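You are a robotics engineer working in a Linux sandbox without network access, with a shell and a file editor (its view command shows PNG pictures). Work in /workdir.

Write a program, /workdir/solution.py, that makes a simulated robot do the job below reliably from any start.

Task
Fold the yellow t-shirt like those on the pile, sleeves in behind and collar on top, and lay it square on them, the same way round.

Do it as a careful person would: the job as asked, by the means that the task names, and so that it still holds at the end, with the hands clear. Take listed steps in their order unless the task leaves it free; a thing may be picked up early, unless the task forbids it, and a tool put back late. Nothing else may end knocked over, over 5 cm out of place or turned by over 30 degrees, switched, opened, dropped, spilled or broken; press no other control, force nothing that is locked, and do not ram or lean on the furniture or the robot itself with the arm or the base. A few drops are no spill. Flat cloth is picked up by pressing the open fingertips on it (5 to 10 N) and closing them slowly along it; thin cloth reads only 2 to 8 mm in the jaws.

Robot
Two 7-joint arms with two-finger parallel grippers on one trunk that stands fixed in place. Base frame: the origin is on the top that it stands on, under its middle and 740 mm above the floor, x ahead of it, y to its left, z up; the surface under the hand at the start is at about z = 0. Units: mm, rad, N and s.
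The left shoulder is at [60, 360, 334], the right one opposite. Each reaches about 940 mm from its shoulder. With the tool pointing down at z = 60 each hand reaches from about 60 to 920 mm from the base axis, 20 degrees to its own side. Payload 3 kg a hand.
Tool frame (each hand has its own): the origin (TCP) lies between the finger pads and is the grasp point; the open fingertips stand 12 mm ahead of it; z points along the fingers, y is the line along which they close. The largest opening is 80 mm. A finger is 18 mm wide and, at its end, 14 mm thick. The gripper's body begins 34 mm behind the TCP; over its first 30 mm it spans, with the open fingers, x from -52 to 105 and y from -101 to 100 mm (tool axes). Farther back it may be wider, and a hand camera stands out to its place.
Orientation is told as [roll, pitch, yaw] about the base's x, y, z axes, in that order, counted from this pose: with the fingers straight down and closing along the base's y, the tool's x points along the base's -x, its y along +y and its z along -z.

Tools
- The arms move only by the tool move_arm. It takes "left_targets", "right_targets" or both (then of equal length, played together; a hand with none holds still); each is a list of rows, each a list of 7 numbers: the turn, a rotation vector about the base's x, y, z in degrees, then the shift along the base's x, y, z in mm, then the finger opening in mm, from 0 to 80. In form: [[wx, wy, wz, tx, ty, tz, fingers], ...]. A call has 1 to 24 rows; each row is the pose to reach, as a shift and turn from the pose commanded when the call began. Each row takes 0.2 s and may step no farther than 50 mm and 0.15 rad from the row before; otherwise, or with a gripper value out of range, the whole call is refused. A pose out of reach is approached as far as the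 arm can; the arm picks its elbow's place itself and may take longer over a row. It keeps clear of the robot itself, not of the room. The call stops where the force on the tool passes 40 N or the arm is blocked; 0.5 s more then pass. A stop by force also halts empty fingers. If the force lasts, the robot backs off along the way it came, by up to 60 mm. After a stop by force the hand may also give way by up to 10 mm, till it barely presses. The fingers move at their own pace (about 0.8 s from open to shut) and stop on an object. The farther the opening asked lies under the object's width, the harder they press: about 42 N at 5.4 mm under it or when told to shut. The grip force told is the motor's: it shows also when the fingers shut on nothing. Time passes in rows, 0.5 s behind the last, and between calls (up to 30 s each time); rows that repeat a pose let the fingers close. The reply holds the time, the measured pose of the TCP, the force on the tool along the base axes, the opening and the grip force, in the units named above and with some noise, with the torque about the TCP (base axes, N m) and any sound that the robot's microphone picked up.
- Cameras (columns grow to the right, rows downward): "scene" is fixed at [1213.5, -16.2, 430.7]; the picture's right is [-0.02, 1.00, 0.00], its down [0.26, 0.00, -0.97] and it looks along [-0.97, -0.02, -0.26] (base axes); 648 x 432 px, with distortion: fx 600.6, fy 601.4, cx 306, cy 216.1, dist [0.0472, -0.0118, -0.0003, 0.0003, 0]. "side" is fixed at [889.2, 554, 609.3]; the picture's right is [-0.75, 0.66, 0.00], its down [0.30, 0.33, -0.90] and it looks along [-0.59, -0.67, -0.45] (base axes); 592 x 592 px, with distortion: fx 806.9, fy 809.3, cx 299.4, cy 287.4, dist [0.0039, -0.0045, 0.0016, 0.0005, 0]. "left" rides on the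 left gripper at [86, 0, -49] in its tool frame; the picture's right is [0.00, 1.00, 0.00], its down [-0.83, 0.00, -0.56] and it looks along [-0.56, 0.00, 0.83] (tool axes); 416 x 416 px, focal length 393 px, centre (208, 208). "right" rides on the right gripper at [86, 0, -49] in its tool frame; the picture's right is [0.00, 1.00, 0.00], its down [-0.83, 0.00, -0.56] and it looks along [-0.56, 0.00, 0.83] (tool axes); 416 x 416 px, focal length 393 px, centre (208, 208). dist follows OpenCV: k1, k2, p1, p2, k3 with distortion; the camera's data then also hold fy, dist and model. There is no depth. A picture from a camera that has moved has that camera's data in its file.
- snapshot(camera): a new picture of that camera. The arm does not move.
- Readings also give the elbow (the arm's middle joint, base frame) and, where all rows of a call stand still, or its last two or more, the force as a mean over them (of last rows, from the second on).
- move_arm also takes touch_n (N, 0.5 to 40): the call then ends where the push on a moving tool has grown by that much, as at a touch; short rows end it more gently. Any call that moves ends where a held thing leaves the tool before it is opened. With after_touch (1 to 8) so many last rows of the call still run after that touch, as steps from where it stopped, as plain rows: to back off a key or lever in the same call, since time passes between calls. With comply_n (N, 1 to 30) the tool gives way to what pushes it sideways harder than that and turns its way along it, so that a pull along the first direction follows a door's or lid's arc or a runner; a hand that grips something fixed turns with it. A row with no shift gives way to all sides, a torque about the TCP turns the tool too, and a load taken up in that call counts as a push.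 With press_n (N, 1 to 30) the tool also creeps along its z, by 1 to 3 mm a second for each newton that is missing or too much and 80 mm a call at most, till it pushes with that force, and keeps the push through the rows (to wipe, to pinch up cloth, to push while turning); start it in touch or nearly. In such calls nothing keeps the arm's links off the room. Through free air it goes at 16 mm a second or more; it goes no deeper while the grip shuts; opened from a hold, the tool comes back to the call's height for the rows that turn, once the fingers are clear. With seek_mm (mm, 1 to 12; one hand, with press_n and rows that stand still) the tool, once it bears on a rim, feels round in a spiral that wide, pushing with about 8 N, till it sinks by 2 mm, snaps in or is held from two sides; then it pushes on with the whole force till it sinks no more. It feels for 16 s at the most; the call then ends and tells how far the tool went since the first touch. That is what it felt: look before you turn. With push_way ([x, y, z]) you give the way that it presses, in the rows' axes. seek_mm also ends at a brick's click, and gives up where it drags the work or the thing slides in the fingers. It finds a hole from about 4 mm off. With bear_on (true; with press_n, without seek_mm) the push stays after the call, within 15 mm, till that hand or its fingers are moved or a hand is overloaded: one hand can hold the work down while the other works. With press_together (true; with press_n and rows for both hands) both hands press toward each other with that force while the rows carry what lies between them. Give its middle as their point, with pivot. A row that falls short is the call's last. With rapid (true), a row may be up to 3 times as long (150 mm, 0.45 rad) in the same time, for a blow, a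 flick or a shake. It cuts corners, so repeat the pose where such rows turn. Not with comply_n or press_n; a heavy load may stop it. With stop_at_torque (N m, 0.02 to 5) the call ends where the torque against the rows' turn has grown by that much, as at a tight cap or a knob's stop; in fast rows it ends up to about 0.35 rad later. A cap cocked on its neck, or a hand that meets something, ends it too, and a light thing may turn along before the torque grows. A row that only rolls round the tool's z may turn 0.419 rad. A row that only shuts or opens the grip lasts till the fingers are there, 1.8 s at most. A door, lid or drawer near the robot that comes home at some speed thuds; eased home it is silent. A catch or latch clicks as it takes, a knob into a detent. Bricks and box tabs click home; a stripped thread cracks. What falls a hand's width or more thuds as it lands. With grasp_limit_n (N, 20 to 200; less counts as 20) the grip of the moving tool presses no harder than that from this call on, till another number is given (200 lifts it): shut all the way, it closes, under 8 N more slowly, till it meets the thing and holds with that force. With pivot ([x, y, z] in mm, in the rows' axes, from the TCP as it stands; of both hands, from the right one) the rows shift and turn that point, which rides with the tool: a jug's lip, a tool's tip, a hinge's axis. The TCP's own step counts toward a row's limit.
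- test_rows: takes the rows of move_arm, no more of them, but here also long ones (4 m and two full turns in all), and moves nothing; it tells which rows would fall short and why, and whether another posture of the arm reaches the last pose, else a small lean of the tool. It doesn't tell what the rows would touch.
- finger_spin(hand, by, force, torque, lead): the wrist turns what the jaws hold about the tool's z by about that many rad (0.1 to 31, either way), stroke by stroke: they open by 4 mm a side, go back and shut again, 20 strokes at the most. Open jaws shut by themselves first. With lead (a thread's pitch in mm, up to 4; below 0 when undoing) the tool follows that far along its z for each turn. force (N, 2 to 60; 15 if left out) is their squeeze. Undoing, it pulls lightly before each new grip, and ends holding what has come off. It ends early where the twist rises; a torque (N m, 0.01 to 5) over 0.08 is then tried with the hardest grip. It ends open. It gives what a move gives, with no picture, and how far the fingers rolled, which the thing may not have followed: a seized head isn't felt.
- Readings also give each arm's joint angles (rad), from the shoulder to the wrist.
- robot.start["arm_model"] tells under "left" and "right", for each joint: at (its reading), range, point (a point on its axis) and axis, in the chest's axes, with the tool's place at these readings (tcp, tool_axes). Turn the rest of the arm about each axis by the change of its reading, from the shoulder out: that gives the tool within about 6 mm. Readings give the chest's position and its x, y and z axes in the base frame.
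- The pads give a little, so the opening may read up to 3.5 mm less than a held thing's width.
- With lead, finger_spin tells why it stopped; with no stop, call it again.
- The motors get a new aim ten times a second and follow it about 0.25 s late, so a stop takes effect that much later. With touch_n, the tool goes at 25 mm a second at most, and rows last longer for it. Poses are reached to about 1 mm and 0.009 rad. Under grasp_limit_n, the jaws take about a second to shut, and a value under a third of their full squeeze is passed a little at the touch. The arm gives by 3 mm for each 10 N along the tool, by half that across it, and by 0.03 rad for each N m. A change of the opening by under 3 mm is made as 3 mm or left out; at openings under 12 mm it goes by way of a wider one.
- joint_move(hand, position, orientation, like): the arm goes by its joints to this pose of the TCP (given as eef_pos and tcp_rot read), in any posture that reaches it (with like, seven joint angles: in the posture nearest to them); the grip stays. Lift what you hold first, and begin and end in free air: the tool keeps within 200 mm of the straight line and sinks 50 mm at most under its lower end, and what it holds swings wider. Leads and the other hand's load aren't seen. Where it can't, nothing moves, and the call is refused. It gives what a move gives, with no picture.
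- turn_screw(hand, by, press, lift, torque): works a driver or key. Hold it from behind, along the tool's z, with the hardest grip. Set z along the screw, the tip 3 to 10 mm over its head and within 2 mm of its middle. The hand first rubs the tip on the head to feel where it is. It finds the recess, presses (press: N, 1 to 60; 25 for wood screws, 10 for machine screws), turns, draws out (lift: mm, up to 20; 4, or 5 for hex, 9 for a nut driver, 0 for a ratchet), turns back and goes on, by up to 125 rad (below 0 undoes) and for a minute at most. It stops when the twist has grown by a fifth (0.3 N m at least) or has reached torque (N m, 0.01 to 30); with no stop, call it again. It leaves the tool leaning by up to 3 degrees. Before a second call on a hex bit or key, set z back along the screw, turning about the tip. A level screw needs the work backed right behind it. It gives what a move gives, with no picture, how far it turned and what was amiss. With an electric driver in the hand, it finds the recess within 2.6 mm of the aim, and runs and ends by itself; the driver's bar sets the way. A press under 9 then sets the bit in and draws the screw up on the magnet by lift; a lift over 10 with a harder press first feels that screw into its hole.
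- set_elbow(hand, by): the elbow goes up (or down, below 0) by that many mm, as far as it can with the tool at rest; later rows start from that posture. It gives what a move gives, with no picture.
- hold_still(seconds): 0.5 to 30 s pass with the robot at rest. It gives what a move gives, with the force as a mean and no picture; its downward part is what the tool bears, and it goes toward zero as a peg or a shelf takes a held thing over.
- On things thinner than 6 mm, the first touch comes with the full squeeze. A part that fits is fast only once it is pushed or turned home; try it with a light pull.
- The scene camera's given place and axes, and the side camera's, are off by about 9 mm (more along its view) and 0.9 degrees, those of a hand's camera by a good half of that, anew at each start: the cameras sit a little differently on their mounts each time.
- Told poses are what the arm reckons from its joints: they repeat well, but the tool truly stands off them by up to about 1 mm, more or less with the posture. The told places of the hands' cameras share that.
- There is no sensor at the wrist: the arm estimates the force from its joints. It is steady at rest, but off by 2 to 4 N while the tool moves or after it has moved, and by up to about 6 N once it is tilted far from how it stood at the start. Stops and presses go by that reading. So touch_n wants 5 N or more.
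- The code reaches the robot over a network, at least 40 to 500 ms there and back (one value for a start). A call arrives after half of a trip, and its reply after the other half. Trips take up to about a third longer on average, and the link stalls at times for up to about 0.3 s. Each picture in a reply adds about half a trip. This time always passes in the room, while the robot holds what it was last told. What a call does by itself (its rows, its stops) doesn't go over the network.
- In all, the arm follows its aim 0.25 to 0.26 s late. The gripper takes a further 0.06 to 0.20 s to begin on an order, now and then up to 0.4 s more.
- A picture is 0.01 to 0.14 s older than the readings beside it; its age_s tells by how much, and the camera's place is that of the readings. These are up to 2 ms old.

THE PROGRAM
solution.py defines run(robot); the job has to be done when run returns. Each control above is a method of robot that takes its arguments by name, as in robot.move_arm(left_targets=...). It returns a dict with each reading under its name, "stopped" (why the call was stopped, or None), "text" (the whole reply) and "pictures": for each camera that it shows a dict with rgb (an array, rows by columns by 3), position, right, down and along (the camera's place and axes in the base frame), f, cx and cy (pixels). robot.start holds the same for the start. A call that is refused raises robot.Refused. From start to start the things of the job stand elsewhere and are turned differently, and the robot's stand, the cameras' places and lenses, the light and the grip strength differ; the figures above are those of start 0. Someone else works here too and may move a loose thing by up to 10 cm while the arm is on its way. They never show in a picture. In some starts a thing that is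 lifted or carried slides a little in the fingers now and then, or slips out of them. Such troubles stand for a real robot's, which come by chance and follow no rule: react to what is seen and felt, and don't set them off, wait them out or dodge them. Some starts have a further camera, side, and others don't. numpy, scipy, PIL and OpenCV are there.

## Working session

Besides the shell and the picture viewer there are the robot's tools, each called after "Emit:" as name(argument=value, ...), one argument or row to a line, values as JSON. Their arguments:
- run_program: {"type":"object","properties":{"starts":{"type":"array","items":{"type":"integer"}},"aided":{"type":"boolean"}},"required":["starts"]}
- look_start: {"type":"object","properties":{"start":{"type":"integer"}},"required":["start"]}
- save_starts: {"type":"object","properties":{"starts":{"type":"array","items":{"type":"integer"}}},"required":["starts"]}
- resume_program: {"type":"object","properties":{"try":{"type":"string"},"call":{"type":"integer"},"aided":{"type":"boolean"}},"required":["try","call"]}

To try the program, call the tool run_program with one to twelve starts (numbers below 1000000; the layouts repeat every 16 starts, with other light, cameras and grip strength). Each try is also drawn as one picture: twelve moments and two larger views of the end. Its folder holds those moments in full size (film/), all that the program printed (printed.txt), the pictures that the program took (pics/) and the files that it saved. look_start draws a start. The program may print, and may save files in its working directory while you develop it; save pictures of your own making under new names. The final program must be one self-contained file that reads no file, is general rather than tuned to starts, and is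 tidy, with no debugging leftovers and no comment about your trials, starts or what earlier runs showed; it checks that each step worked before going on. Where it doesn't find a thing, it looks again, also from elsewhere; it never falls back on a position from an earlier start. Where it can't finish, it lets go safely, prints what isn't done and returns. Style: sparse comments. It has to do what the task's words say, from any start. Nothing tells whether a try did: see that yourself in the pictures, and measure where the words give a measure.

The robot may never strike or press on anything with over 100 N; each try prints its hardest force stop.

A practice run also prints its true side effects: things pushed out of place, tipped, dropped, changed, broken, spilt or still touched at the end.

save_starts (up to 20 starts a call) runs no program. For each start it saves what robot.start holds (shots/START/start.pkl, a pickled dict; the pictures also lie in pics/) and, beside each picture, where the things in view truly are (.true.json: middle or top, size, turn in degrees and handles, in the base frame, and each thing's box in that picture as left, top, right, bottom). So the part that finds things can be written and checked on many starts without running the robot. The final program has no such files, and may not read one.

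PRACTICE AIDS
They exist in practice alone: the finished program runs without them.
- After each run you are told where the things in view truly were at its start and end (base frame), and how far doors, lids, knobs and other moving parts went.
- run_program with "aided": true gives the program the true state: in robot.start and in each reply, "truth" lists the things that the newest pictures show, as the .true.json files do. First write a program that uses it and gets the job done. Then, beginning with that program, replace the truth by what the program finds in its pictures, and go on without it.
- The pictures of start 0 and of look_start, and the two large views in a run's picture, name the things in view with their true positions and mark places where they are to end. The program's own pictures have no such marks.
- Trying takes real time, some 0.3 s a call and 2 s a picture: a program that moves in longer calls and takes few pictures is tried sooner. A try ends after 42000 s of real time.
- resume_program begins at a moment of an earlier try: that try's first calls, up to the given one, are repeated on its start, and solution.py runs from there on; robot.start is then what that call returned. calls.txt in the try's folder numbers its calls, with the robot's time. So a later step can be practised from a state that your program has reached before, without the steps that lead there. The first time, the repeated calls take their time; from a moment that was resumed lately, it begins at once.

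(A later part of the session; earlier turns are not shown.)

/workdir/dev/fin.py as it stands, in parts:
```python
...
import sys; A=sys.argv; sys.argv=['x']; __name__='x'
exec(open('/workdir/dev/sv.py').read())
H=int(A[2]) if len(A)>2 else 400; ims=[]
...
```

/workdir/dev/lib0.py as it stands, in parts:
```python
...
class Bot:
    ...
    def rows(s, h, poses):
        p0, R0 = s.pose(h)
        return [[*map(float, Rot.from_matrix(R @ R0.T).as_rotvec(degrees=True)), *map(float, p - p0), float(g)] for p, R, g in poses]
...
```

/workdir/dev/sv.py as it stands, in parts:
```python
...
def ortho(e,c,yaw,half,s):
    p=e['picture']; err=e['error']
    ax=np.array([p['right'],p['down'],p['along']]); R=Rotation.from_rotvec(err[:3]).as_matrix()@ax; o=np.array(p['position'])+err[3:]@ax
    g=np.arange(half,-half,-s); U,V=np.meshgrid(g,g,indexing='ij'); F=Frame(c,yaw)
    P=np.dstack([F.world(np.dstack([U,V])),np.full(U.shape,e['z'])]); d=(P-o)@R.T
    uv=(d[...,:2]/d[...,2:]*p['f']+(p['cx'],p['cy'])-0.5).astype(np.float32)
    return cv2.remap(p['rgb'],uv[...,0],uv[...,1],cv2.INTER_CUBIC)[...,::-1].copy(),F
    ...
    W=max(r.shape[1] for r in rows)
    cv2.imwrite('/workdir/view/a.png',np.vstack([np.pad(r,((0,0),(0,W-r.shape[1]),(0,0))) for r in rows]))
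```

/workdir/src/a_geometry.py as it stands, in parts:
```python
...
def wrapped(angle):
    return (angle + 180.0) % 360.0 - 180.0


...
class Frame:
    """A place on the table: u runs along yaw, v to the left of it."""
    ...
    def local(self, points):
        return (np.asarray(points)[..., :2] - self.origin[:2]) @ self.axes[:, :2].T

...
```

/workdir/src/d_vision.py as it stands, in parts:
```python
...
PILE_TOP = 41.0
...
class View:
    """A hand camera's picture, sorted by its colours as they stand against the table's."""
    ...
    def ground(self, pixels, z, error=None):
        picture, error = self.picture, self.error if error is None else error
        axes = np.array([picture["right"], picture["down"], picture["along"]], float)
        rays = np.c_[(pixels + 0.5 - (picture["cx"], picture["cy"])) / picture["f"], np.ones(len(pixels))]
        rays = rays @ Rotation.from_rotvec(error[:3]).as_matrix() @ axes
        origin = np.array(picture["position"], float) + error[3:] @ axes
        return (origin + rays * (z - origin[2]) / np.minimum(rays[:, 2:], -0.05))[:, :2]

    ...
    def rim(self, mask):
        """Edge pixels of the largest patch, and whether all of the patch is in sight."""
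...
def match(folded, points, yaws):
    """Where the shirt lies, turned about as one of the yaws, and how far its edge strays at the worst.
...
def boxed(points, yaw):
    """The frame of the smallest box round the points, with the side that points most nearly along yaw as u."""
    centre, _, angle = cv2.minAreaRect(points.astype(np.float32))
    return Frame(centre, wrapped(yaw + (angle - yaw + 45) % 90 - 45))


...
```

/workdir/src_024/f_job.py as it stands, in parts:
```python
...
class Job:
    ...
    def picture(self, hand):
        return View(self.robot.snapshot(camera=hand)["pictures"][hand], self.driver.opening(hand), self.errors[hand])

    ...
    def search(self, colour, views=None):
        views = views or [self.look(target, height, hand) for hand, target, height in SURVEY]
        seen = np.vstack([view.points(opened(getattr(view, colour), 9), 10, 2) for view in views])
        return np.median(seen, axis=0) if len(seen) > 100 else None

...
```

```bash
cd /workdir && cat > dev/meas.py <<'EOF'
# usage: meas.py RUN H < "start px py turned" : last overhead picture against the pile's true frame
import sys, json, glob
A=sys.argv; sys.argv=['x']; __name__='x'
exec(open('/workdir/dev/sv.py').read())
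H=int(A[2]); ims=[]
def load(f):
    p=json.load(open(f[:-4]+'.json')); p['rgb']=cv2.imread(f)[...,::-1].copy(); return p
for line in sys.stdin:
    st,px,py,turn=line.split(); F=Frame((float(px),float(py)),float(turn)+90)
    fs=sorted(glob.glob(f'/workdir/runs/{A[1]}_start{st}/pics/*_*t.png'))
    hand=fs[-1].split('_')[-1]
    last=View(load(fs[-1]),80,np.zeros(6))
    for f in fs[::-1]:
        if not f.endswith(hand): continue
        v=View(load(f),80,np.zeros(6)); pix,whole=v.rim(v.blue)
        if whole and v.blue.sum()>20000 and np.linalg.norm(np.array(v.picture['position'][:2])-F.origin[:2])<40: break
    pp=v.ground(pix,PILE_TOP-8); seen=boxed(pp,F.yaw); lp=seen.local(pp)
    yp=last.ground(last.rim(last.yellow)[0],PILE_TOP+8); l=seen.local(yp); own=boxed(yp,F.yaw); lo=own.local(yp)
    ex=np.r_[l.max(0)-lp.max(0),lp.min(0)-l.min(0)]
    print(st,'pile %.0fx%.0f'%tuple(np.ptp(lp,axis=0)),'(seen off truth %.0f mm %.1f deg)'%(np.linalg.norm(seen.origin-F.origin),wrapped(seen.yaw-F.yaw)),
          'packet %.0fx%.0f'%tuple(np.ptp(lo,axis=0)),'edges out',np.round(ex),'turn %.1f'%wrapped(own.yaw-seen.yaw))
    im,_=ortho(dict(picture=last.picture,error=np.zeros(6),z=PILE_TOP+8),seen.origin,seen.yaw,140,280/H); im=cv2.resize(im,(H,H)); k=H/280
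    cv2.rectangle(im,(int(H/2-90*k),int(H/2-100*k)),(int(H/2+90*k),int(H/2+100*k)),(255,0,255),1)
    cv2.putText(im,st,(3,14),0,.5,(255,0,255),1); ims.append(im)
n=1900//H
ims+=[ims[0]*0]*(-len(ims)%n)
cv2.imwrite('/workdir/view/a.png',np.vstack([np.hstack(ims[i:i+n]) for i in range(0,len(ims),n)]))
EOF
python3 dev/meas.py 025 450 <<'EOF'
1008 476 -429 -80
1009 279 -448 -90
1010 491 -379 -22
1011 402 322 67
1012 279 -441 -58
1013 316 -510 -112
1014 391 -389 -77
1015 340 -435 -68
1016 430 268 84
1017 441 273 82
1018 253 -545 -115
1019 285 -442 -62
EOF
```

```text
1008 pile 186x171 (seen off truth 4 mm 1.0 deg) packet 194x185 edges out [ 2.  4.  8. 12.] turn 2.3
1009 pile 182x167 (seen off truth 3 mm -0.1 deg) packet 189x183 edges out [-2.  8.  9.  8.] turn 0.6
1010 pile 189x174 (seen off truth 5 mm 0.4 deg) packet 201x182 edges out [6. 4. 8. 6.] turn -1.7
1011 pile 190x175 (seen off truth 10 mm -0.4 deg) packet 205x194 edges out [ 7. 13. 10.  5.] turn -1.2
1012 pile 189x174 (seen off truth 7 mm 0.5 deg) packet 202x186 edges out [5. 8. 7. 5.] turn -0.5
1013 pile 191x176 (seen off truth 2 mm 0.4 deg) packet 205x186 edges out [8. 8. 6. 4.] turn -1.4
1014 pile 189x172 (seen off truth 8 mm 1.0 deg) packet 199x191 edges out [ 6.  8.  6. 13.] turn 1.2
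1015 pile 190x175 (seen off truth 2 mm 0.7 deg) packet 198x186 edges out [ 4.  6.  6. 10.] turn 2.2
1016 pile 185x170 (seen off truth 1 mm 0.5 deg) packet 194x170 edges out [ 2.  2. 10. -1.] turn -2.4
1017 pile 188x173 (seen off truth 3 mm 1.5 deg) packet 200x180 edges out [4. 6. 8. 1.] turn -0.4
1018 pile 184x169 (seen off truth 1 mm 0.3 deg) packet 195x186 edges out [12.  7. -0. 10.] turn 0.8
1019 pile 183x169 (seen off truth 3 mm 0.7 deg) packet 197x180 edges out [9. 5. 9. 6.] turn 2.5
```

View /workdir/view/a.png

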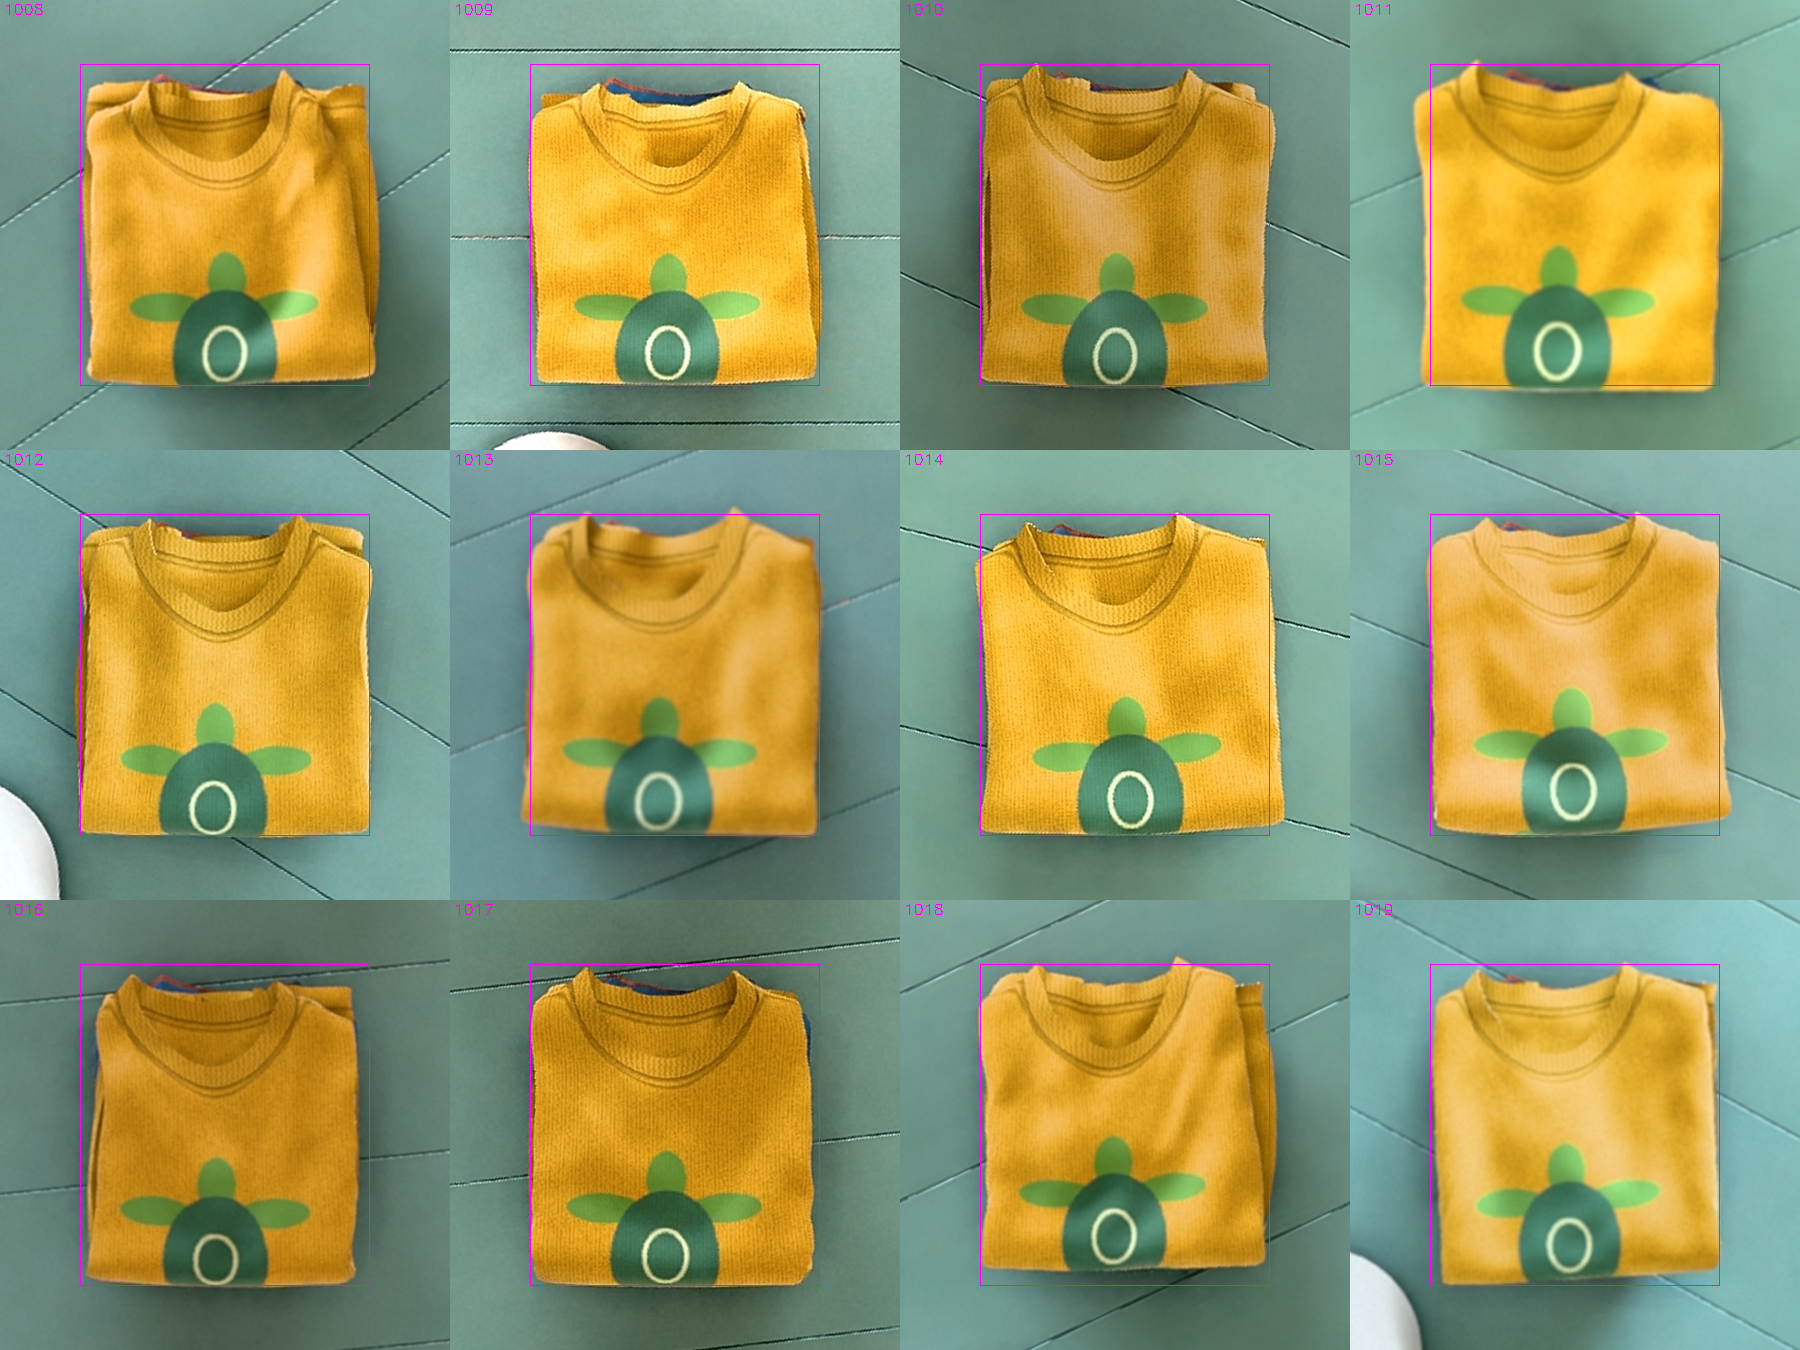

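```bash
cd /workdir && cat > dev/seq.py <<'EOF'
# usage: seq.py RUN starts H : the overhead pictures of the yellow shirt after the calibration
import sys, json, glob
A=sys.argv; sys.argv=['x']; __name__='x'
exec(open('/workdir/dev/sv.py').read())
H=int(A[3]); rows=[]
def load(f):
    p=json.load(open(f[:-4]+'.json')); p['rgb']=cv2.imread(f)[...,::-1].copy(); return p
for st in A[2].split(','):
    ims=[]
    fs=sorted(glob.glob(f'/workdir/runs/{A[1]}_start{st}/pics/*_*t.png'))
    fs=[f for f in fs if not f.split('/')[-1].startswith('000')][11:]
    for f in fs:
        p=load(f)
        if p['along'][2]>-0.985 or p['position'][2]<400: continue
        v=View(p,80,np.zeros(6)); pix,whole=v.rim(v.yellow)
        if not whole: continue
        pts=v.ground(pix,5); b=cv2.minAreaRect(pts.astype(np.float32)); half=max(b[1])/2+25
        im,F=ortho(dict(picture=p,error=np.zeros(6),z=5),b[0],b[2],half,2*half/H); im=cv2.resize(im,(H,H))
        cv2.putText(im,f"{st}:{f.split('/')[-1][:3]} {b[1][0]:.0f}x{b[1][1]:.0f}",(3,14),0,.42,(255,0,255),1); ims.append(im)
    rows.append(np.hstack(ims[:1950//H]))
W=max(r.shape[1] for r in rows)
cv2.imwrite('/workdir/view/a.png',np.vstack([np.pad(r,((0,0),(0,W-r.shape[1]),(0,0))) for r in rows]))
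EOF
python3 dev/seq.py 025 1008,1009,1010,1011,1012,1013,1014,1015,1016,1017,1018,1019 165; grep -v "joint_move$\|snapshot$\|move_arm$" runs/025_*/calls.txt | head
```

```text
(no output)
```

View /workdir/view/a.png

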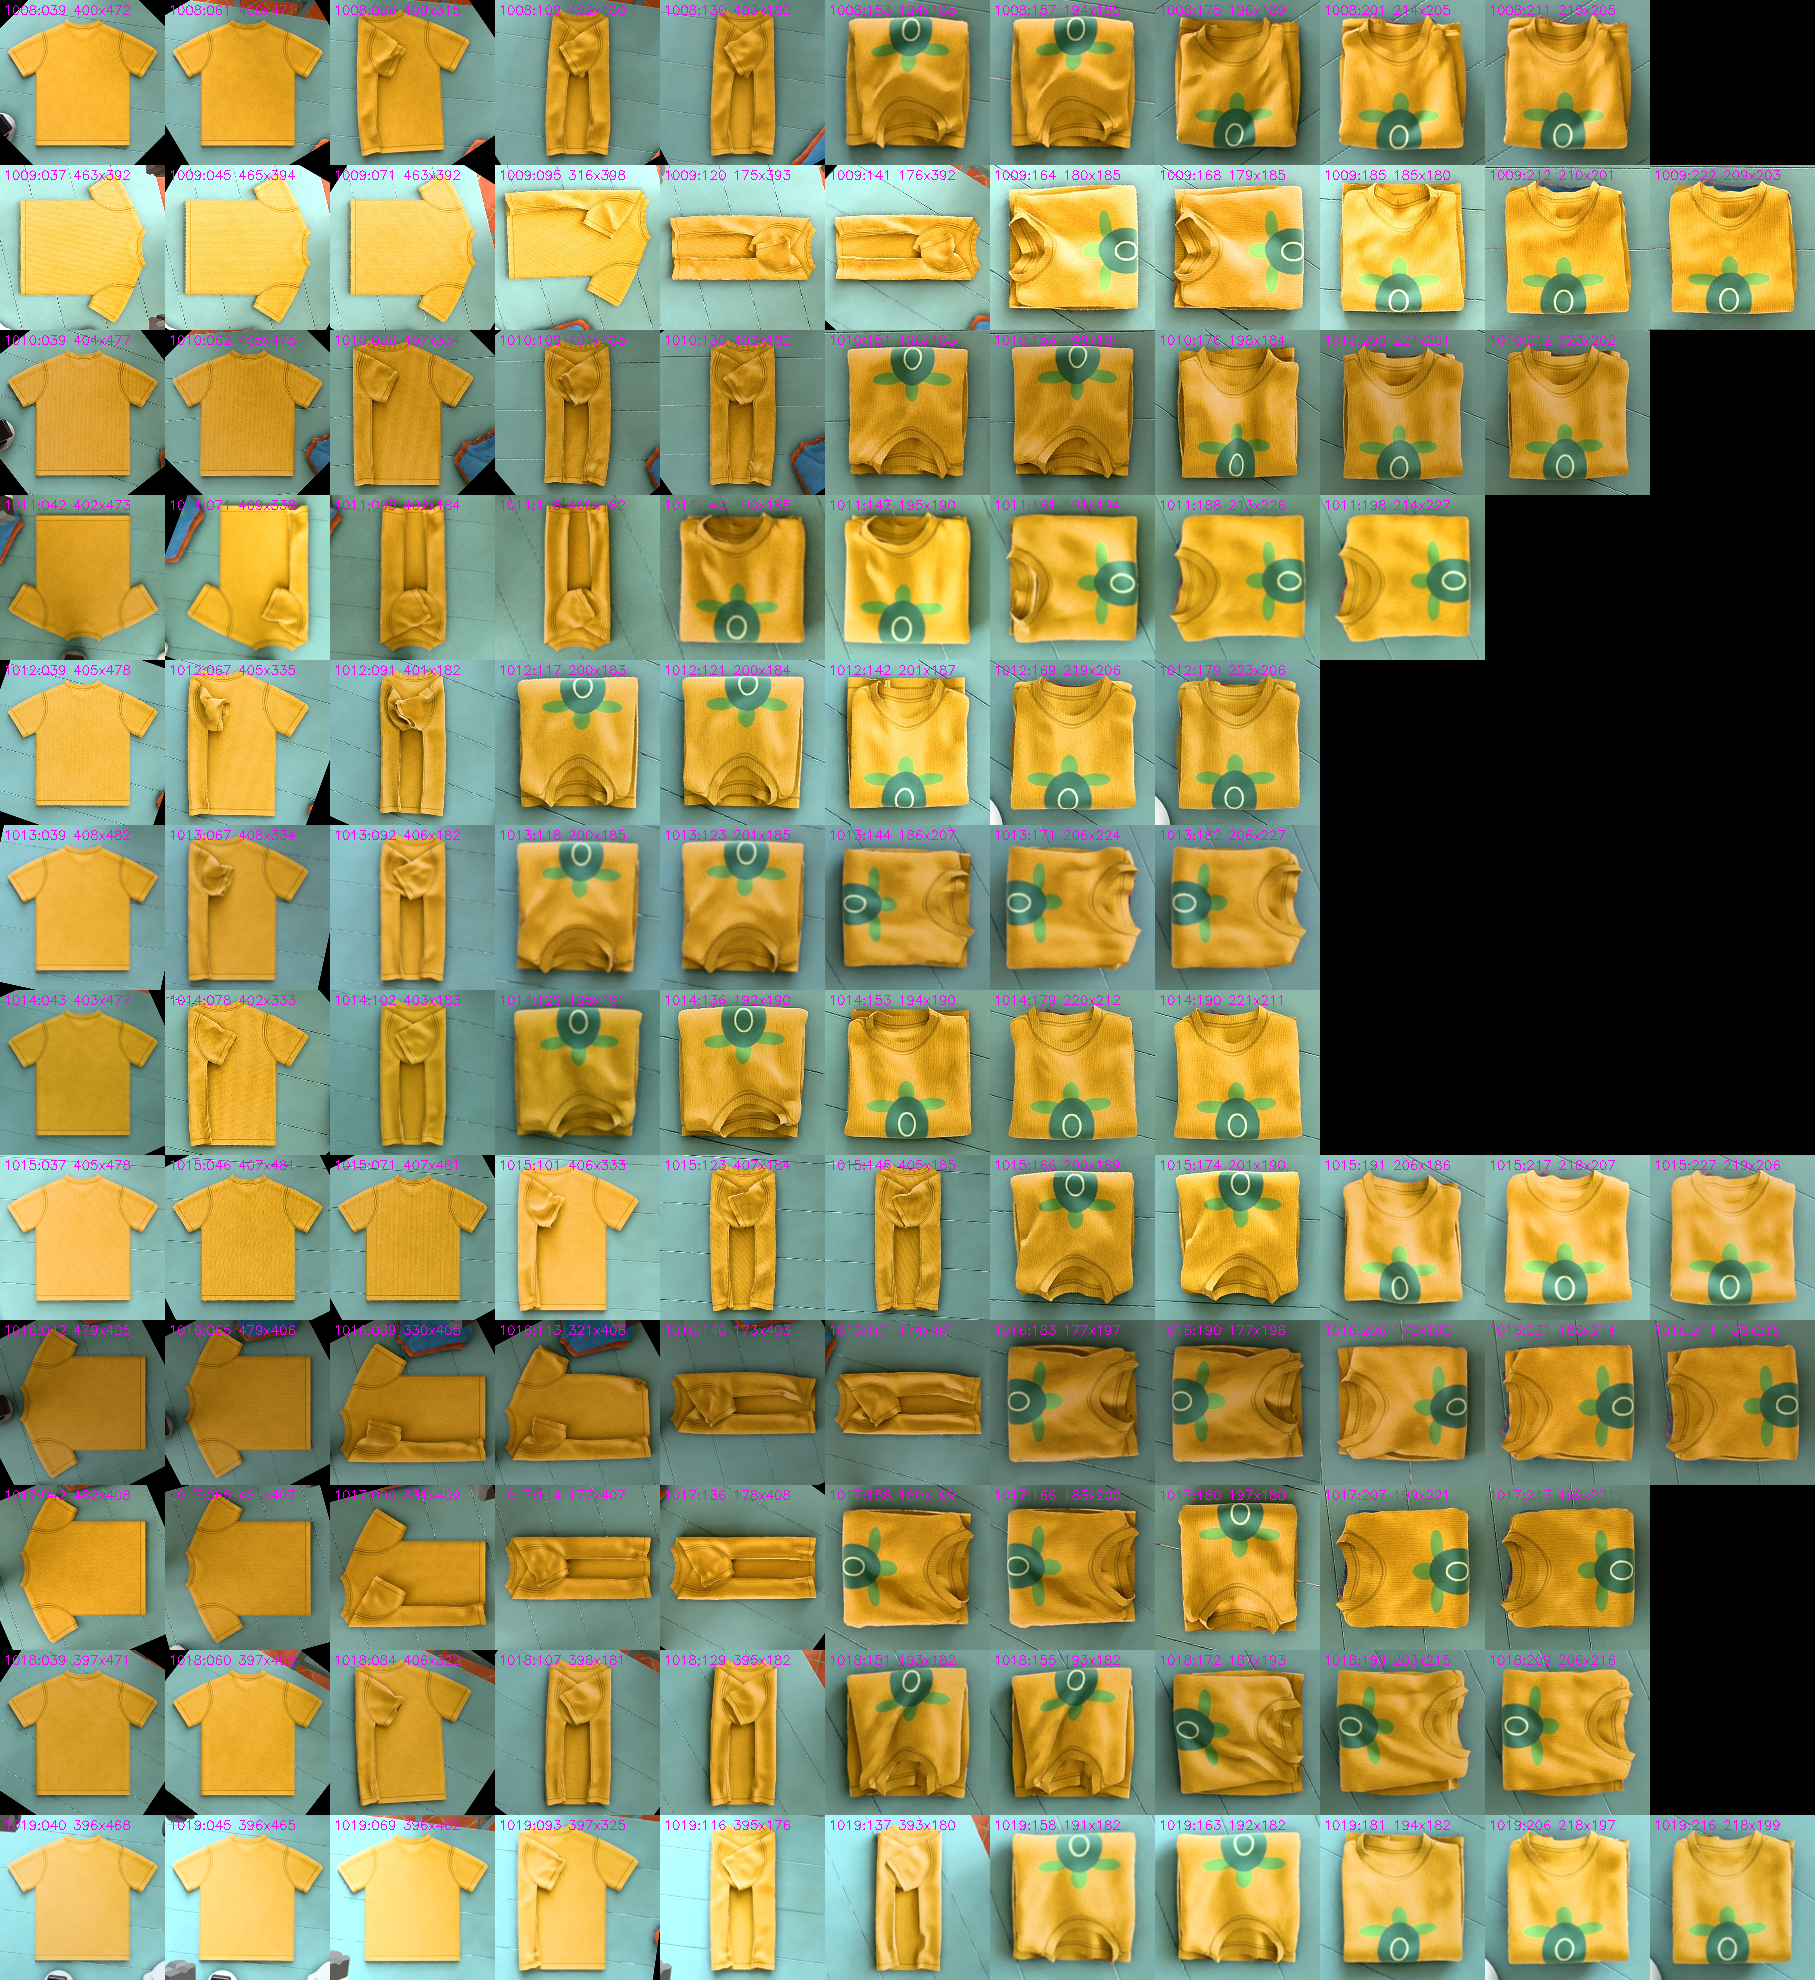

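```bash
cd /workdir && sed -n 72,118p runs/025_start1016/calls.txt | tr '\n' ';'; ls runs/025_start1016/pics | grep png | tr '\n' ' '; python3 - <<'EOF'
import cv2,glob,numpy as np
fs=[f for f in sorted(glob.glob('/workdir/runs/025_start1016/pics/*.png')) if 85<=int(f.split('/')[-1][:3])<=141]
ims=[cv2.putText(cv2.imread(f),f.split('/')[-1],(3,14),0,.5,(255,0,255),1) for f in fs]
ims+=[ims[0]*0]*(-len(ims)%4)
cv2.imwrite('/workdir/view/a.png',np.vstack([np.hstack(ims[i:i+4]) for i in range(0,len(ims),4)]))
EOF
```

```text
72 153.4 s joint_move;73 156.7 s move_arm;74 158.1 s move_arm;75 159.5 s move_arm;76 159.6 s snapshot;77 159.8 s snapshot;78 161.1 s move_arm;79 162.3 s move_arm;80 163.6 s move_arm;81 165.6 s move_arm;82 168.8 s move_arm;83 172.3 s move_arm;84 173.9 s move_arm;85 176.5 s move_arm;86 179.9 s move_arm;87 181.8 s joint_move;88 186.8 s joint_move;89 188.0 s move_arm;90 188.1 s snapshot;91 191.4 s joint_move;92 193.5 s joint_move;93 194.9 s move_arm;94 195.0 s snapshot;95 197.9 s joint_move;96 201.6 s joint_move;97 205.1 s move_arm;98 206.3 s move_arm;99 207.8 s move_arm;100 207.8 s snapshot;101 208.0 s snapshot;102 209.2 s move_arm;103 210.4 s move_arm;104 211.7 s move_arm;105 213.9 s move_arm;106 217.2 s move_arm;107 219.3 s move_arm;108 221.2 s move_arm;109 223.7 s move_arm;110 225.6 s joint_move;111 228.6 s joint_move;112 229.8 s move_arm;113 229.9 s snapshot;114 233.1 s joint_move;115 235.2 s joint_move;116 236.6 s move_arm;117 236.7 s snapshot;118 268.7 s joint_move;000_left.png 000_right.png 000_scene.png 000_side.png 005_left.png 007_left.png 011_right.png 014_right.png 016_right.png 020_left.png 023_left.png 025_left.png 029_right.png 032_right.png 034_right.png 038_left.png 042_right.png 046_left.png 053_left.png 054_right.png 065_right.png 073_right.png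 074_left.png 089_right.png 096_left.png 097_right.png 113_right.png 118_left.png 125_left.png 126_right.png 140_right.png 144_left.png 150_left.png 151_right.png 161_right.png 168_left.png 169_right.png 183_right.png 187_left.png 190_right.png 195_left.png 204_left.png 206_left.png 212_left.png 213_right.png 222_left.png 223_right.png 231_left.png 234_left.png 241_left.png 
```

View /workdir/view/a.png

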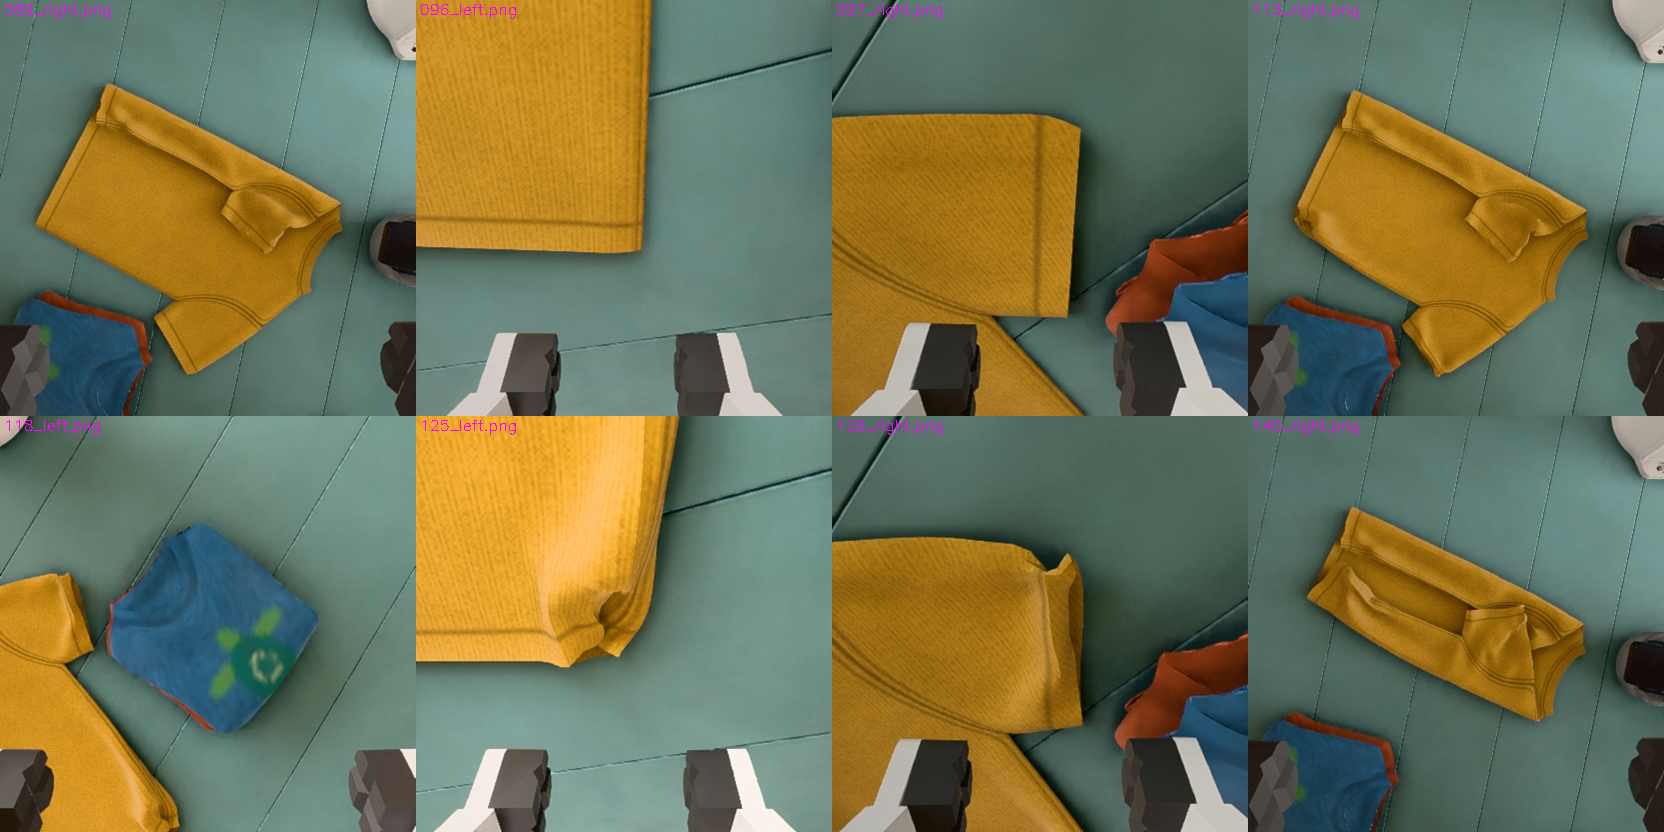

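```bash
cd /workdir && cp solution.py solution_025.py && cat > solution.py <<'EOF'
def run(robot):
    s = robot.start
    for k in ("time", "stopped", "left_eef_pos", "right_eef_pos", "left_opening", "right_opening", "left_gripper_force", "right_gripper_force", "text"):
        print(k, s.get(k))
    for c in ("left", "right", "scene"):
        robot.snapshot(camera=c)
EOF
```

```text
(no output)
```

Emit:
resume_program(
  try="025_start1016",
  call=82,
)

```text
start 1016: the program ran to its end; ended at 169 s after 3 calls; force stops 0; side effects: beach tee is still touched; picture: runs/026_start1016/film.png
truly, at the start (base frame, mm): yellow t-shirt middle [263.0, -52.0, 2.0], its own corners (two of the hem, then the upper outer ends) [[501.0, 38.0, 2.0], [420.0, -252.0, 3.0], [104.0, -246.0, 3.0], [228.0, 197.0, 3.0]], the middle of its top edge [90.0, -3.0, 2.0], 100% lying open; folded t-shirt middle [430.0, 268.0, 30.0], turned 84.0 degrees; folded t-shirt middle [425.0, 264.0, 10.0], turned 81.0 degrees
truly, at the end (base frame, mm): yellow t-shirt middle [293.0, -3.0, 7.0], its own corners (two of the hem, then the upper outer ends) [[489.0, -14.0, 15.0], [472.0, -79.0, 15.0], [190.0, 50.0, 5.0], [189.0, 1.0, 17.0]], the middle of its top edge [122.0, 46.0, 2.0], 55% lying open; folded t-shirt middle [425.0, 264.0, 10.0], turned 81.0 degrees; folded t-shirt middle [430.0, 268.0, 30.0], turned 84.0 degrees
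time 168.8
stopped None
left_eef_pos [471.3, -8.3, 25.6]
right_eef_pos [201.9, 2.1, 25.3]
left_opening 1.0
right_opening 2.2
left_gripper_force 39.2
right_gripper_force 39.4
text time: 168.8
left_eef_pos: [471.3, -8.3, 25.6]
left_tcp_rot: [0.176, 0.002, -0.339]
left_wrist_force: [-0.5, 1.5, -1.5]
left_torque: [-0.15, -0.03, 0.11]
left_opening: 1.0
left_gripper_force: 39.2
left_joint angles: [0.89, 0.592, -0.134, 2.119, -0.171, 0.517, 0.59]
left_elbow: [222.1, 176.9, 551.0]
right_eef_pos: [201.9, 2.1, 25.3]
right_tcp_rot: [0.321, -0.014, 0.204]
right_wrist_force: [1.5, -0.3, 0.9]
right_torque: [0.21, 0.02, 0.36]
right_opening: 2.2
right_gripper_force: 39.4
right_joint angles: [0.581, 0.471, 0.494, 2.82, 0.017, -0.344, 0.778]
right_elbow: [213.3, -212.9, 582.9]
left joints allow a turn about the tool's z of: [4.712, -1.92]
right joints allow a turn about the tool's z of: [2.443, -5.585]
chest position: [-0.1, -0.1, 334.0]
chest axes: [[1.0, -0.0001, 0.0], [0.0001, 1.0, 0.0], [0.0, 0.0, 1.0]]
```

```bash
cd /workdir && cp solution_025.py solution.py && cat dev/hook.py && cat dev/ops.py && head -c 3000 runs/024_start324/log.txt 2>/dev/null; ls -d runs/024*
```

```text
# ---- development hook ----
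import os, re, time, pickle, traceback, inspect
_log = open("log.txt", "a"); np.set_printoptions(suppress=True, linewidth=200)
def log(*a): print(*a, file=_log, flush=True)
STARTNO = int((re.search(r"start(\d+)", os.getcwd()) or [0, 0])[1])
def _where():
    return "/".join(f.function for f in inspect.stack()[::-1] if f.function in (
        "get_bearings", "fold_sides", "fold_in_half", "lay_on_pile", "square_up", "bring", "approach", "slide", "perform", "settle", "go_to", "lift", "withdraw", "find_pile", "smooth", "check"))
class Spy:
    def __init__(s, robot): s.r = robot; s.start = robot.start; s.Refused = robot.Refused; s.n = 0; s.truth = None
    def __getattr__(s, name):
        def call(**kw):
            t = time.time()
            try: l = getattr(s.r, name)(**kw)
            except s.Refused as e:
                log("REFUSED", name, _where(), str(e)[:300]); raise
            s.n += 1
            if name == "snapshot":
                s.truth = l.get("truth"); return l
            hands = [h for h in HANDS if h + "_targets" in kw or kw.get("hand") == h]
            extra = [x for x in l["text"].split("\n") if not re.match(r"(left_|right_|chest|time|stopped|stops so far|(left|right) joints allow)", x)]
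            rows = len(kw.get(hands[0] + "_targets", [])) if hands else 0
            if name != "joint_move" or l["stopped"]:
                log(f"#{s.n} {name} {rows} {kw.get('press_n', '')} {_where()} t={l['time']:.1f} ({time.time()-t:.0f}s)", "STOP " + str(l["stopped"]) if l["stopped"] else "", *extra)
                for h in hands:
                    log("      ", h[0], l[h + "_eef_pos"], np.round(np.degrees(l[h + "_tcp_rot"])), "F", l.get(h + "_mean force", l[h + "_wrist_force"]), "op", l[h + "_opening"], "q", np.round(l[h + "_joint angles"], 2))
            return l
        return call
def _wrap(cls, name, after):
    old = getattr(cls, name)
    def new(self, *a, **k):
        t = time.process_time(); r = old(self, *a, **k); after(self, a, r, time.process_time() - t); return r
    setattr(cls, name, new)
_seen = []
def _found(job, a, r, dt):
    view, points = r
    tr = job.robot.truth
    _seen.append(dict(where=_where(), colour=a[0], z=a[3], picture=dict(view.picture), error=view.error.copy(), points=points, truth=tr, call=job.robot.n,
                      pile=job.planner.pile and (job.planner.pile.frame.origin, job.planner.pile.frame.yaw)))
    pickle.dump(_seen, open("seen.pkl", "wb"))
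    log("FOUND", len(_seen) - 1, a[0], _where(), "call", job.robot.n)
_wrap(Job, "find", _found)
_wrap(Job, "station", lambda j, a, r, dt: log("STATION", np.round(a[0].frame.origin[:2]), round(a[0].frame.yaw), "->", np.round(r[0].origin[:2]), round(r[0].yaw), f"{dt:.0f}s"))
_wrap(Job, "in_place", lambda j, a, r, dt: r or log("NOT IN PLACE", a[1], _where()))
_wrap(Job, "perform", lambda j, a, r, dt: log("PERFORMED", r))
_wrap(Job, "best_way", lambda j, a, r, dt: inspect.stack()[2].function == "perform" and log("COST", round(r[0], 1)))
_wrap(Driver, "move", lambda d, a, r, dt: r or log("MOVE FAILED", _where()))
_wrap(Job, "find_folded", lambda j, a, r, dt: a[0] == "yellow" and log("PACKET", np.round(r.frame.origin[:2]), round(r.frame.yaw, 1), np.round(2 * r.outline.max(0)), "rel pile", np.round(j.planner.pile.frame.local(r.frame.origin)), round(wrapped(r.frame.yaw - j.planner.pile.frame.yaw), 1)))
_wrap(Job, "find_on_pile", lambda j, a, r, dt: log("HEIGHT", [(t["top_z"] - 41, t["lies_open"]) for t in j.robot.truth or [] if "yellow" in t["name"]]))
_match = match
def match(folded, points, yaws):
    r = _match(folded, points, yaws); o = r[0].outline
    e = lambda s: [int((s * o[np.abs(o[:, 0] - u) < 5, 1]).max(initial=0)) for u in (-180, -80, 20, 100, 150)]
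    if r[1] < 50: log("MATCH", folded, np.round(r[0].frame.origin[:2]), round(r[0].frame.yaw, 1), "stray", round(r[1], 1), *[e(s) for s in folded])
    return r
_run = run
def run(robot):
    try: _run(Spy(robot))
    except Exception as e:
        log(traceback.format_exc()); print("EXC", repr(e)[:200])
# usage: ops.py RUN: jaw openings and heights at the end of each pinch and carry
import sys,glob,re
for f in sorted(glob.glob(f'/workdir/runs/{sys.argv[1]}_start*/log.txt'),key=lambda f:int(f.split('start')[1].split('/')[0])):
    L=open(f).read().split('\n'); out=[]
    for i,l in enumerate(L):
        m=re.match(r'#(\d+) move_arm (\d+) ([\d.]+) (\w+)/perform t',l)
        if m:
            g=lambda x:(re.search(r'op ([\d.-]+)',x)[1], re.search(r'\[[^\]]*, ([\d.-]+)\]',x)[1])
            a,b=g(L[i+1]),g(L[i+2]); out.append(f"{m[4][5:9]}#{m[1]} {a[0]}/{b[0]} z{float(a[1]):.0f},{float(b[1]):.0f}")
        if 'STOP' in l: out.append('STOP')
    print(f.split('/')[-2][4:],' | '.join(out))
FOUND 0 yellow get_bearings call 13
MATCH () [400. -47.] 15.1 stray 3.4
FOUND 1 blue get_bearings/find_pile call 29
FOUND 2 yellow fold_sides call 31
MATCH () [404. -52.] 15.1 stray 3.4
FOUND 3 blue fold_sides/bring/find_pile call 33
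STATION [404. -52.] 15 -> [404. -52.] 15 2s
COST 1.4
#36 move_arm 9  fold_sides/perform/approach/go_to t=66.7 (2s) 
       l [424.7, 182.9, 252.4] [-4.  0. 47.] F [-1.5, -2.1, 0.8] op 79.9 q [ 0.4  -0.35  0.04  2.68  0.05  0.75  1.22]
       r [200.6, 41.7, 252.3] [   2.   -0. -165.] F [-1.0, -0.1, -0.3] op 79.9 q [ 1.24 -0.24  0.    2.55 -0.01  0.86 -2.15]
#37 move_arm 1  fold_sides/perform/approach t=68.2 (1s) 
       l [424.6, 182.8, 252.3] [-4.  0. 47.] F [-1.12, -2.48, 0.46] op 32.0 q [ 0.4  -0.35  0.04  2.68  0.06  0.74  1.22]
       r [200.4, 41.8, 252.2] [   2.   -0. -165.] F [-1.04, -0.03, -0.32] op 32.4 q [ 1.24 -0.24  0.    2.56 -0.01  0.86 -2.15]
#38 move_arm 4  fold_sides/perform/approach t=69.7 (1s) 
       l [423.7, 182.0, 88.0] [-3. -0. 47.] F [-1.0, -2.6, 0.9] op 32.0 q [0.39 0.13 0.06 2.73 0.01 0.24 1.25]
       r [200.8, 42.1, 88.3] [   3.    0. -164.] F [-2.1, 1.3, 1.1] op 32.4 q [ 1.2   0.18  0.03  2.61 -0.1   0.4  -2.09]
#41 move_arm 2  fold_sides/perform t=70.9 (2s) 
       l [425.3, 182.8, 17.6] [-3.  0. 47.] F [0.7, -0.1, 1.4] op 32.0 q [0.38 0.38 0.06 2.68 0.02 0.04 1.23]
       r [200.8, 42.8, 17.4] [   3.   -0. -165.] F [0.2, 0.5, -0.8] op 32.4 q [ 1.24  0.4  -0.01  2.56 -0.1   0.22 -2.08]
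#42 move_arm 3 7 fold_sides/perform/settle t=72.1 (6s) 
       l [424.1, 182.6, 14.9] [-3. -0. 47.] F [-1.1, -2.2, 1.3] op 31.7 q [0.41 0.39 0.04 2.68 0.02 0.02 1.24]
       r [200.9, 41.9, 13.5] [   3.    0. -165.] F [0.2, -3.9, 9.8] op 32.0 q [ 1.24  0.42 -0.01  2.57 -0.1   0.2  -2.07]
#43 move_arm 3 7 fold_sides/perform/settle t=73.3 (8s) 
       l [424.3, 182.6, 14.0] [-3. -0. 47.] F [-2.3, -2.8, 7.5] op 32.0 q [0.41 0.4  0.04 2.68 0.02 0.02 1.24]
       r [201.0, 42.2, 13.7] [   3.   -0. -165.] F [-1.3, -2.7, 6.8] op 32.0 q [ 1.24  0.42 -0.02  2.56 -0.11  0.21 -2.07]
#44 move_arm 3 7 fold_sides/perform/settle t=74.5 (7s) 
       l [424.3, 182.6, 14.0] [-3. -0. 47.] F [-2.3, -2.6, 8.0] op 32.0 q [0.41 0.4  0.04 2.68 0.02 0.02 1.24]
       r [200.9, 42.3, 13.8] [   3.    0. -165.] F [-1.0, -2.6, 6.8] op 31.7 q [ 1.25  0.42 -0.02  2.56 -0.11  0.21 -2.07]
#45 move_arm 7 7 fold_sides/perform t=76.5 (16s) 
       l [433.9, 173.8, 14.4] [-3. -0. 47.] F [-1.3, 0.4, 5.9] op 2.2 q [0.43 0.41 0.03 2.64 0.03 0.04 1.25]
       r [202.9, 30.9, 14.3] [   3.    0. -165.] F [-2.2, 2.6, 6.6] op 2.2 q [ 1.24  0.4  -0.03  2.59 -0.12  0.18 -2.07]
#46 move_arm 12  fold_sides/perform t=79.6 (37s) 
       l [496.7, -33.1, 28.1] [ 20.  -0. -12.] F [-0.1, -1.8, 1.2] op 2.2 q [ 0.72  0.7   0.07  1.87 -0.47  0.83  0.94]
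       r [226.3, -43.6, 27.4] [  -8.    1. -161.] F [-2.3, -1.1, 0.5] op 2.2 q [ 0.73  0.32  0.27  2.85 -0.09 -0.11 -2.41]
#47 move_arm 7  fold_sides/perform t=81.6 (23s) 
       l [483.3, -92.8, 39.2] [ -0.   runs/024_start321
runs/024_start324
runs/024_start325
runs/024_start328
runs/024_start329
runs/024_start330
runs/024_start331
runs/024_start332
runs/024_start335
runs/024_start918
runs/024_start919
runs/024_start926
```

```bash
cd /workdir && python3 - <<'EOF'
import glob,re,collections
cnt=collections.defaultdict(collections.Counter); low=[]
for f in sorted(glob.glob('runs/0[12]*/log.txt')):
    run=f.split('/')[1]
    L=open(f).read().split('\n')
    prev=None
    for i,l in enumerate(L):
        m=re.match(r'#(\d+) move_arm (\d+) ([\d.]*) (\w+)/perform t',l)
        if not m or i+2>=len(L) or ' op ' not in L[i+2] or ' op ' not in L[i+1]: continue
        ops=[float(re.search(r'op ([\d.-]+)',L[i+k])[1]) for k in (1,2)]
        if max(ops)>25: continue
        kind=(m[4],'pinch' if m[3] else 'carry')
        for o in ops:
            cnt[kind][round(o,1) if o<3 else round(o)]+=1
            if o<1.8: low.append((run,m[1],kind,ops))
for k,c in cnt.items(): print(k,sorted(c.items()))
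for x in low: print(x)
EOF
```

```text
('fold_sides', 'pinch') [(0.0, 21), (1.0, 1), (1.6, 2), (1.7, 1), (1.8, 5), (1.9, 4), (2.0, 6), (2.1, 5), (2.2, 22), (2.3, 18), (2.4, 20), (2.5, 32), (2.6, 16), (2.7, 10), (2.8, 10), (2.9, 18), (3, 43), (4, 37), (5, 12), (6, 1), (13, 1), (14, 2), (20, 2), (21, 1), (23, 1), (24, 1)]
('fold_sides', 'carry') [(0.0, 20), (1.5, 2), (1.7, 1), (1.8, 3), (1.9, 6), (2.0, 6), (2.1, 7), (2.2, 26), (2.3, 27), (2.4, 17), (2.5, 33), (2.6, 13), (2.7, 10), (2.8, 8), (2.9, 13), (3, 33), (4, 20), (5, 5), (13, 1), (17, 1), (18, 1), (19, 1), (24, 1), (25, 1)]
('fold_in_half', 'pinch') [(0.0, 3), (1.7, 1), (2.2, 1), (2.3, 1), (2.4, 1), (2.5, 1), (2.7, 1), (2.8, 2), (3, 10), (4, 42), (5, 20), (6, 20), (7, 5)]
('fold_in_half', 'carry') [(0.0, 2), (1.7, 1), (1.9, 1), (2.1, 1), (2.2, 1), (2.4, 1), (2.5, 3), (2.7, 1), (2.8, 4), (2.9, 3), (3, 33), (4, 47), (5, 4), (6, 2)]
('lay_on_pile', 'pinch') [(2.5, 2), (3, 1), (4, 6), (6, 7), (7, 21), (8, 50), (9, 21), (10, 2)]
('lay_on_pile', 'carry') [(2.4, 1), (2.7, 1), (5, 4), (6, 14), (7, 58), (8, 100), (9, 12), (10, 2)]
('014_start0', '68', ('fold_sides', 'pinch'), [3.0, 0.0])
('014_start0', '83', ('fold_sides', 'pinch'), [2.8, 0.0])
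('014_start0', '98', ('fold_sides', 'pinch'), [2.8, 0.0])
('014_start0', '128', ('fold_sides', 'pinch'), [2.8, 0.0])
('014_start11', '72', ('fold_sides', 'carry'), [17.3, 0.0])
('014_start11', '90', ('fold_sides', 'carry'), [13.4, 0.0])
('014_start11', '108', ('fold_sides', 'carry'), [19.2, 0.0])
('014_start11', '126', ('fold_sides', 'carry'), [17.5, 0.0])
('014_start11', '146', ('fold_sides', 'carry'), [4.1, 0.0])
('014_start12', '83', ('fold_sides', 'pinch'), [0.0, 2.8])
('014_start12', '98', ('fold_sides', 'pinch'), [0.0, 3.2])
('014_start12', '114', ('fold_sides', 'pinch'), [0.0, 2.8])
('014_start12', '130', ('fold_sides', 'pinch'), [0.0, 2.8])
('014_start13', '60', ('fold_sides', 'carry'), [0.0, 2.7])
('014_start13', '61', ('fold_sides', 'carry'), [0.0, 2.7])
('014_start15', '98', ('fold_in_half', 'pinch'), [0.0, 4.3])
('014_start2', '113', ('fold_sides', 'pinch'), [1.8, 0.0])
('014_start2', '128', ('fold_sides', 'pinch'), [1.6, 1.6])
('014_start2', '128', ('fold_sides', 'pinch'), [1.6, 1.6])
('014_start2', '129', ('fold_sides', 'carry'), [1.5, 0.0])
('014_start2', '129', ('fold_sides', 'carry'), [1.5, 0.0])
('014_start2', '130', ('fold_sides', 'carry'), [1.5, 0.0])
('014_start2', '130', ('fold_sides', 'carry'), [1.5, 0.0])
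('014_start3', '62', ('fold_sides', 'pinch'), [0.0, 2.7])
('014_start3', '77', ('fold_sides', 'pinch'), [0.0, 2.7])
('014_start3', '92', ('fold_sides', 'pinch'), [0.0, 2.4])
('014_start3', '108', ('fold_sides', 'pinch'), [0.0, 2.9])
('014_start3', '126', ('fold_sides', 'pinch'), [0.0, 2.7])
('014_start5', '56', ('fold_sides', 'pinch'), [0.0, 2.2])
('014_start6', '66', ('fold_sides', 'carry'), [0.0, 2.5])
('014_start6', '67', ('fold_sides', 'carry'), [0.0, 2.5])
('016_start1', '96', ('fold_in_half', 'pinch'), [4.0, 0.0])
('016_start13', '114', ('fold_in_half', 'pinch'), [1.7, 4.2])
('016_start13', '115', ('fold_in_half', 'carry'), [1.7, 3.6])
('016_start2', '73', ('fold_sides', 'pinch'), [0.0, 2.4])
('016_start2', '123', ('fold_in_half', 'pinch'), [4.6, 0.0])
('018_start19', '66', ('fold_sides', 'pinch'), [1.0, 2.4])
('023_start915', '64', ('fold_sides', 'pinch'), [0.0, 3.8])
('023_start916', '45', ('fold_sides', 'carry'), [3.2, 0.0])
('023_start916', '46', ('fold_sides', 'carry'), [3.2, 0.0])
('023_start918', '49', ('fold_sides', 'carry'), [0.0, 2.5])
('023_start918', '50', ('fold_sides', 'carry'), [0.0, 2.5])
('023_start919', '162', ('fold_in_half', 'carry'), [0.0, 4.4])
('023_start919', '163', ('fold_in_half', 'carry'), [0.0, 4.4])
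('023_start926', '62', ('fold_sides', 'carry'), [0.0, 2.3])
('023_start926', '63', ('fold_sides', 'carry'), [0.0, 2.3])
('024_start329', '83', ('fold_sides', 'pinch'), [1.7, 2.0])
('024_start329', '84', ('fold_sides', 'carry'), [1.7, 2.0])
('024_start335', '78', ('fold_sides', 'pinch'), [0.0, 2.4])
('024_start918', '49', ('fold_sides', 'carry'), [0.0, 2.2])
('024_start926', '62', ('fold_sides', 'carry'), [0.0, 2.3])
('024_start926', '63', ('fold_sides', 'carry'), [0.0, 2.3])
('024_start926', '85', ('fold_sides', 'pinch'), [0.0, 4.0])
('024_start926', '122', ('fold_sides', 'pinch'), [0.0, 4.6])
('024_start926', '159', ('fold_sides', 'pinch'), [0.0, 4.0])
```

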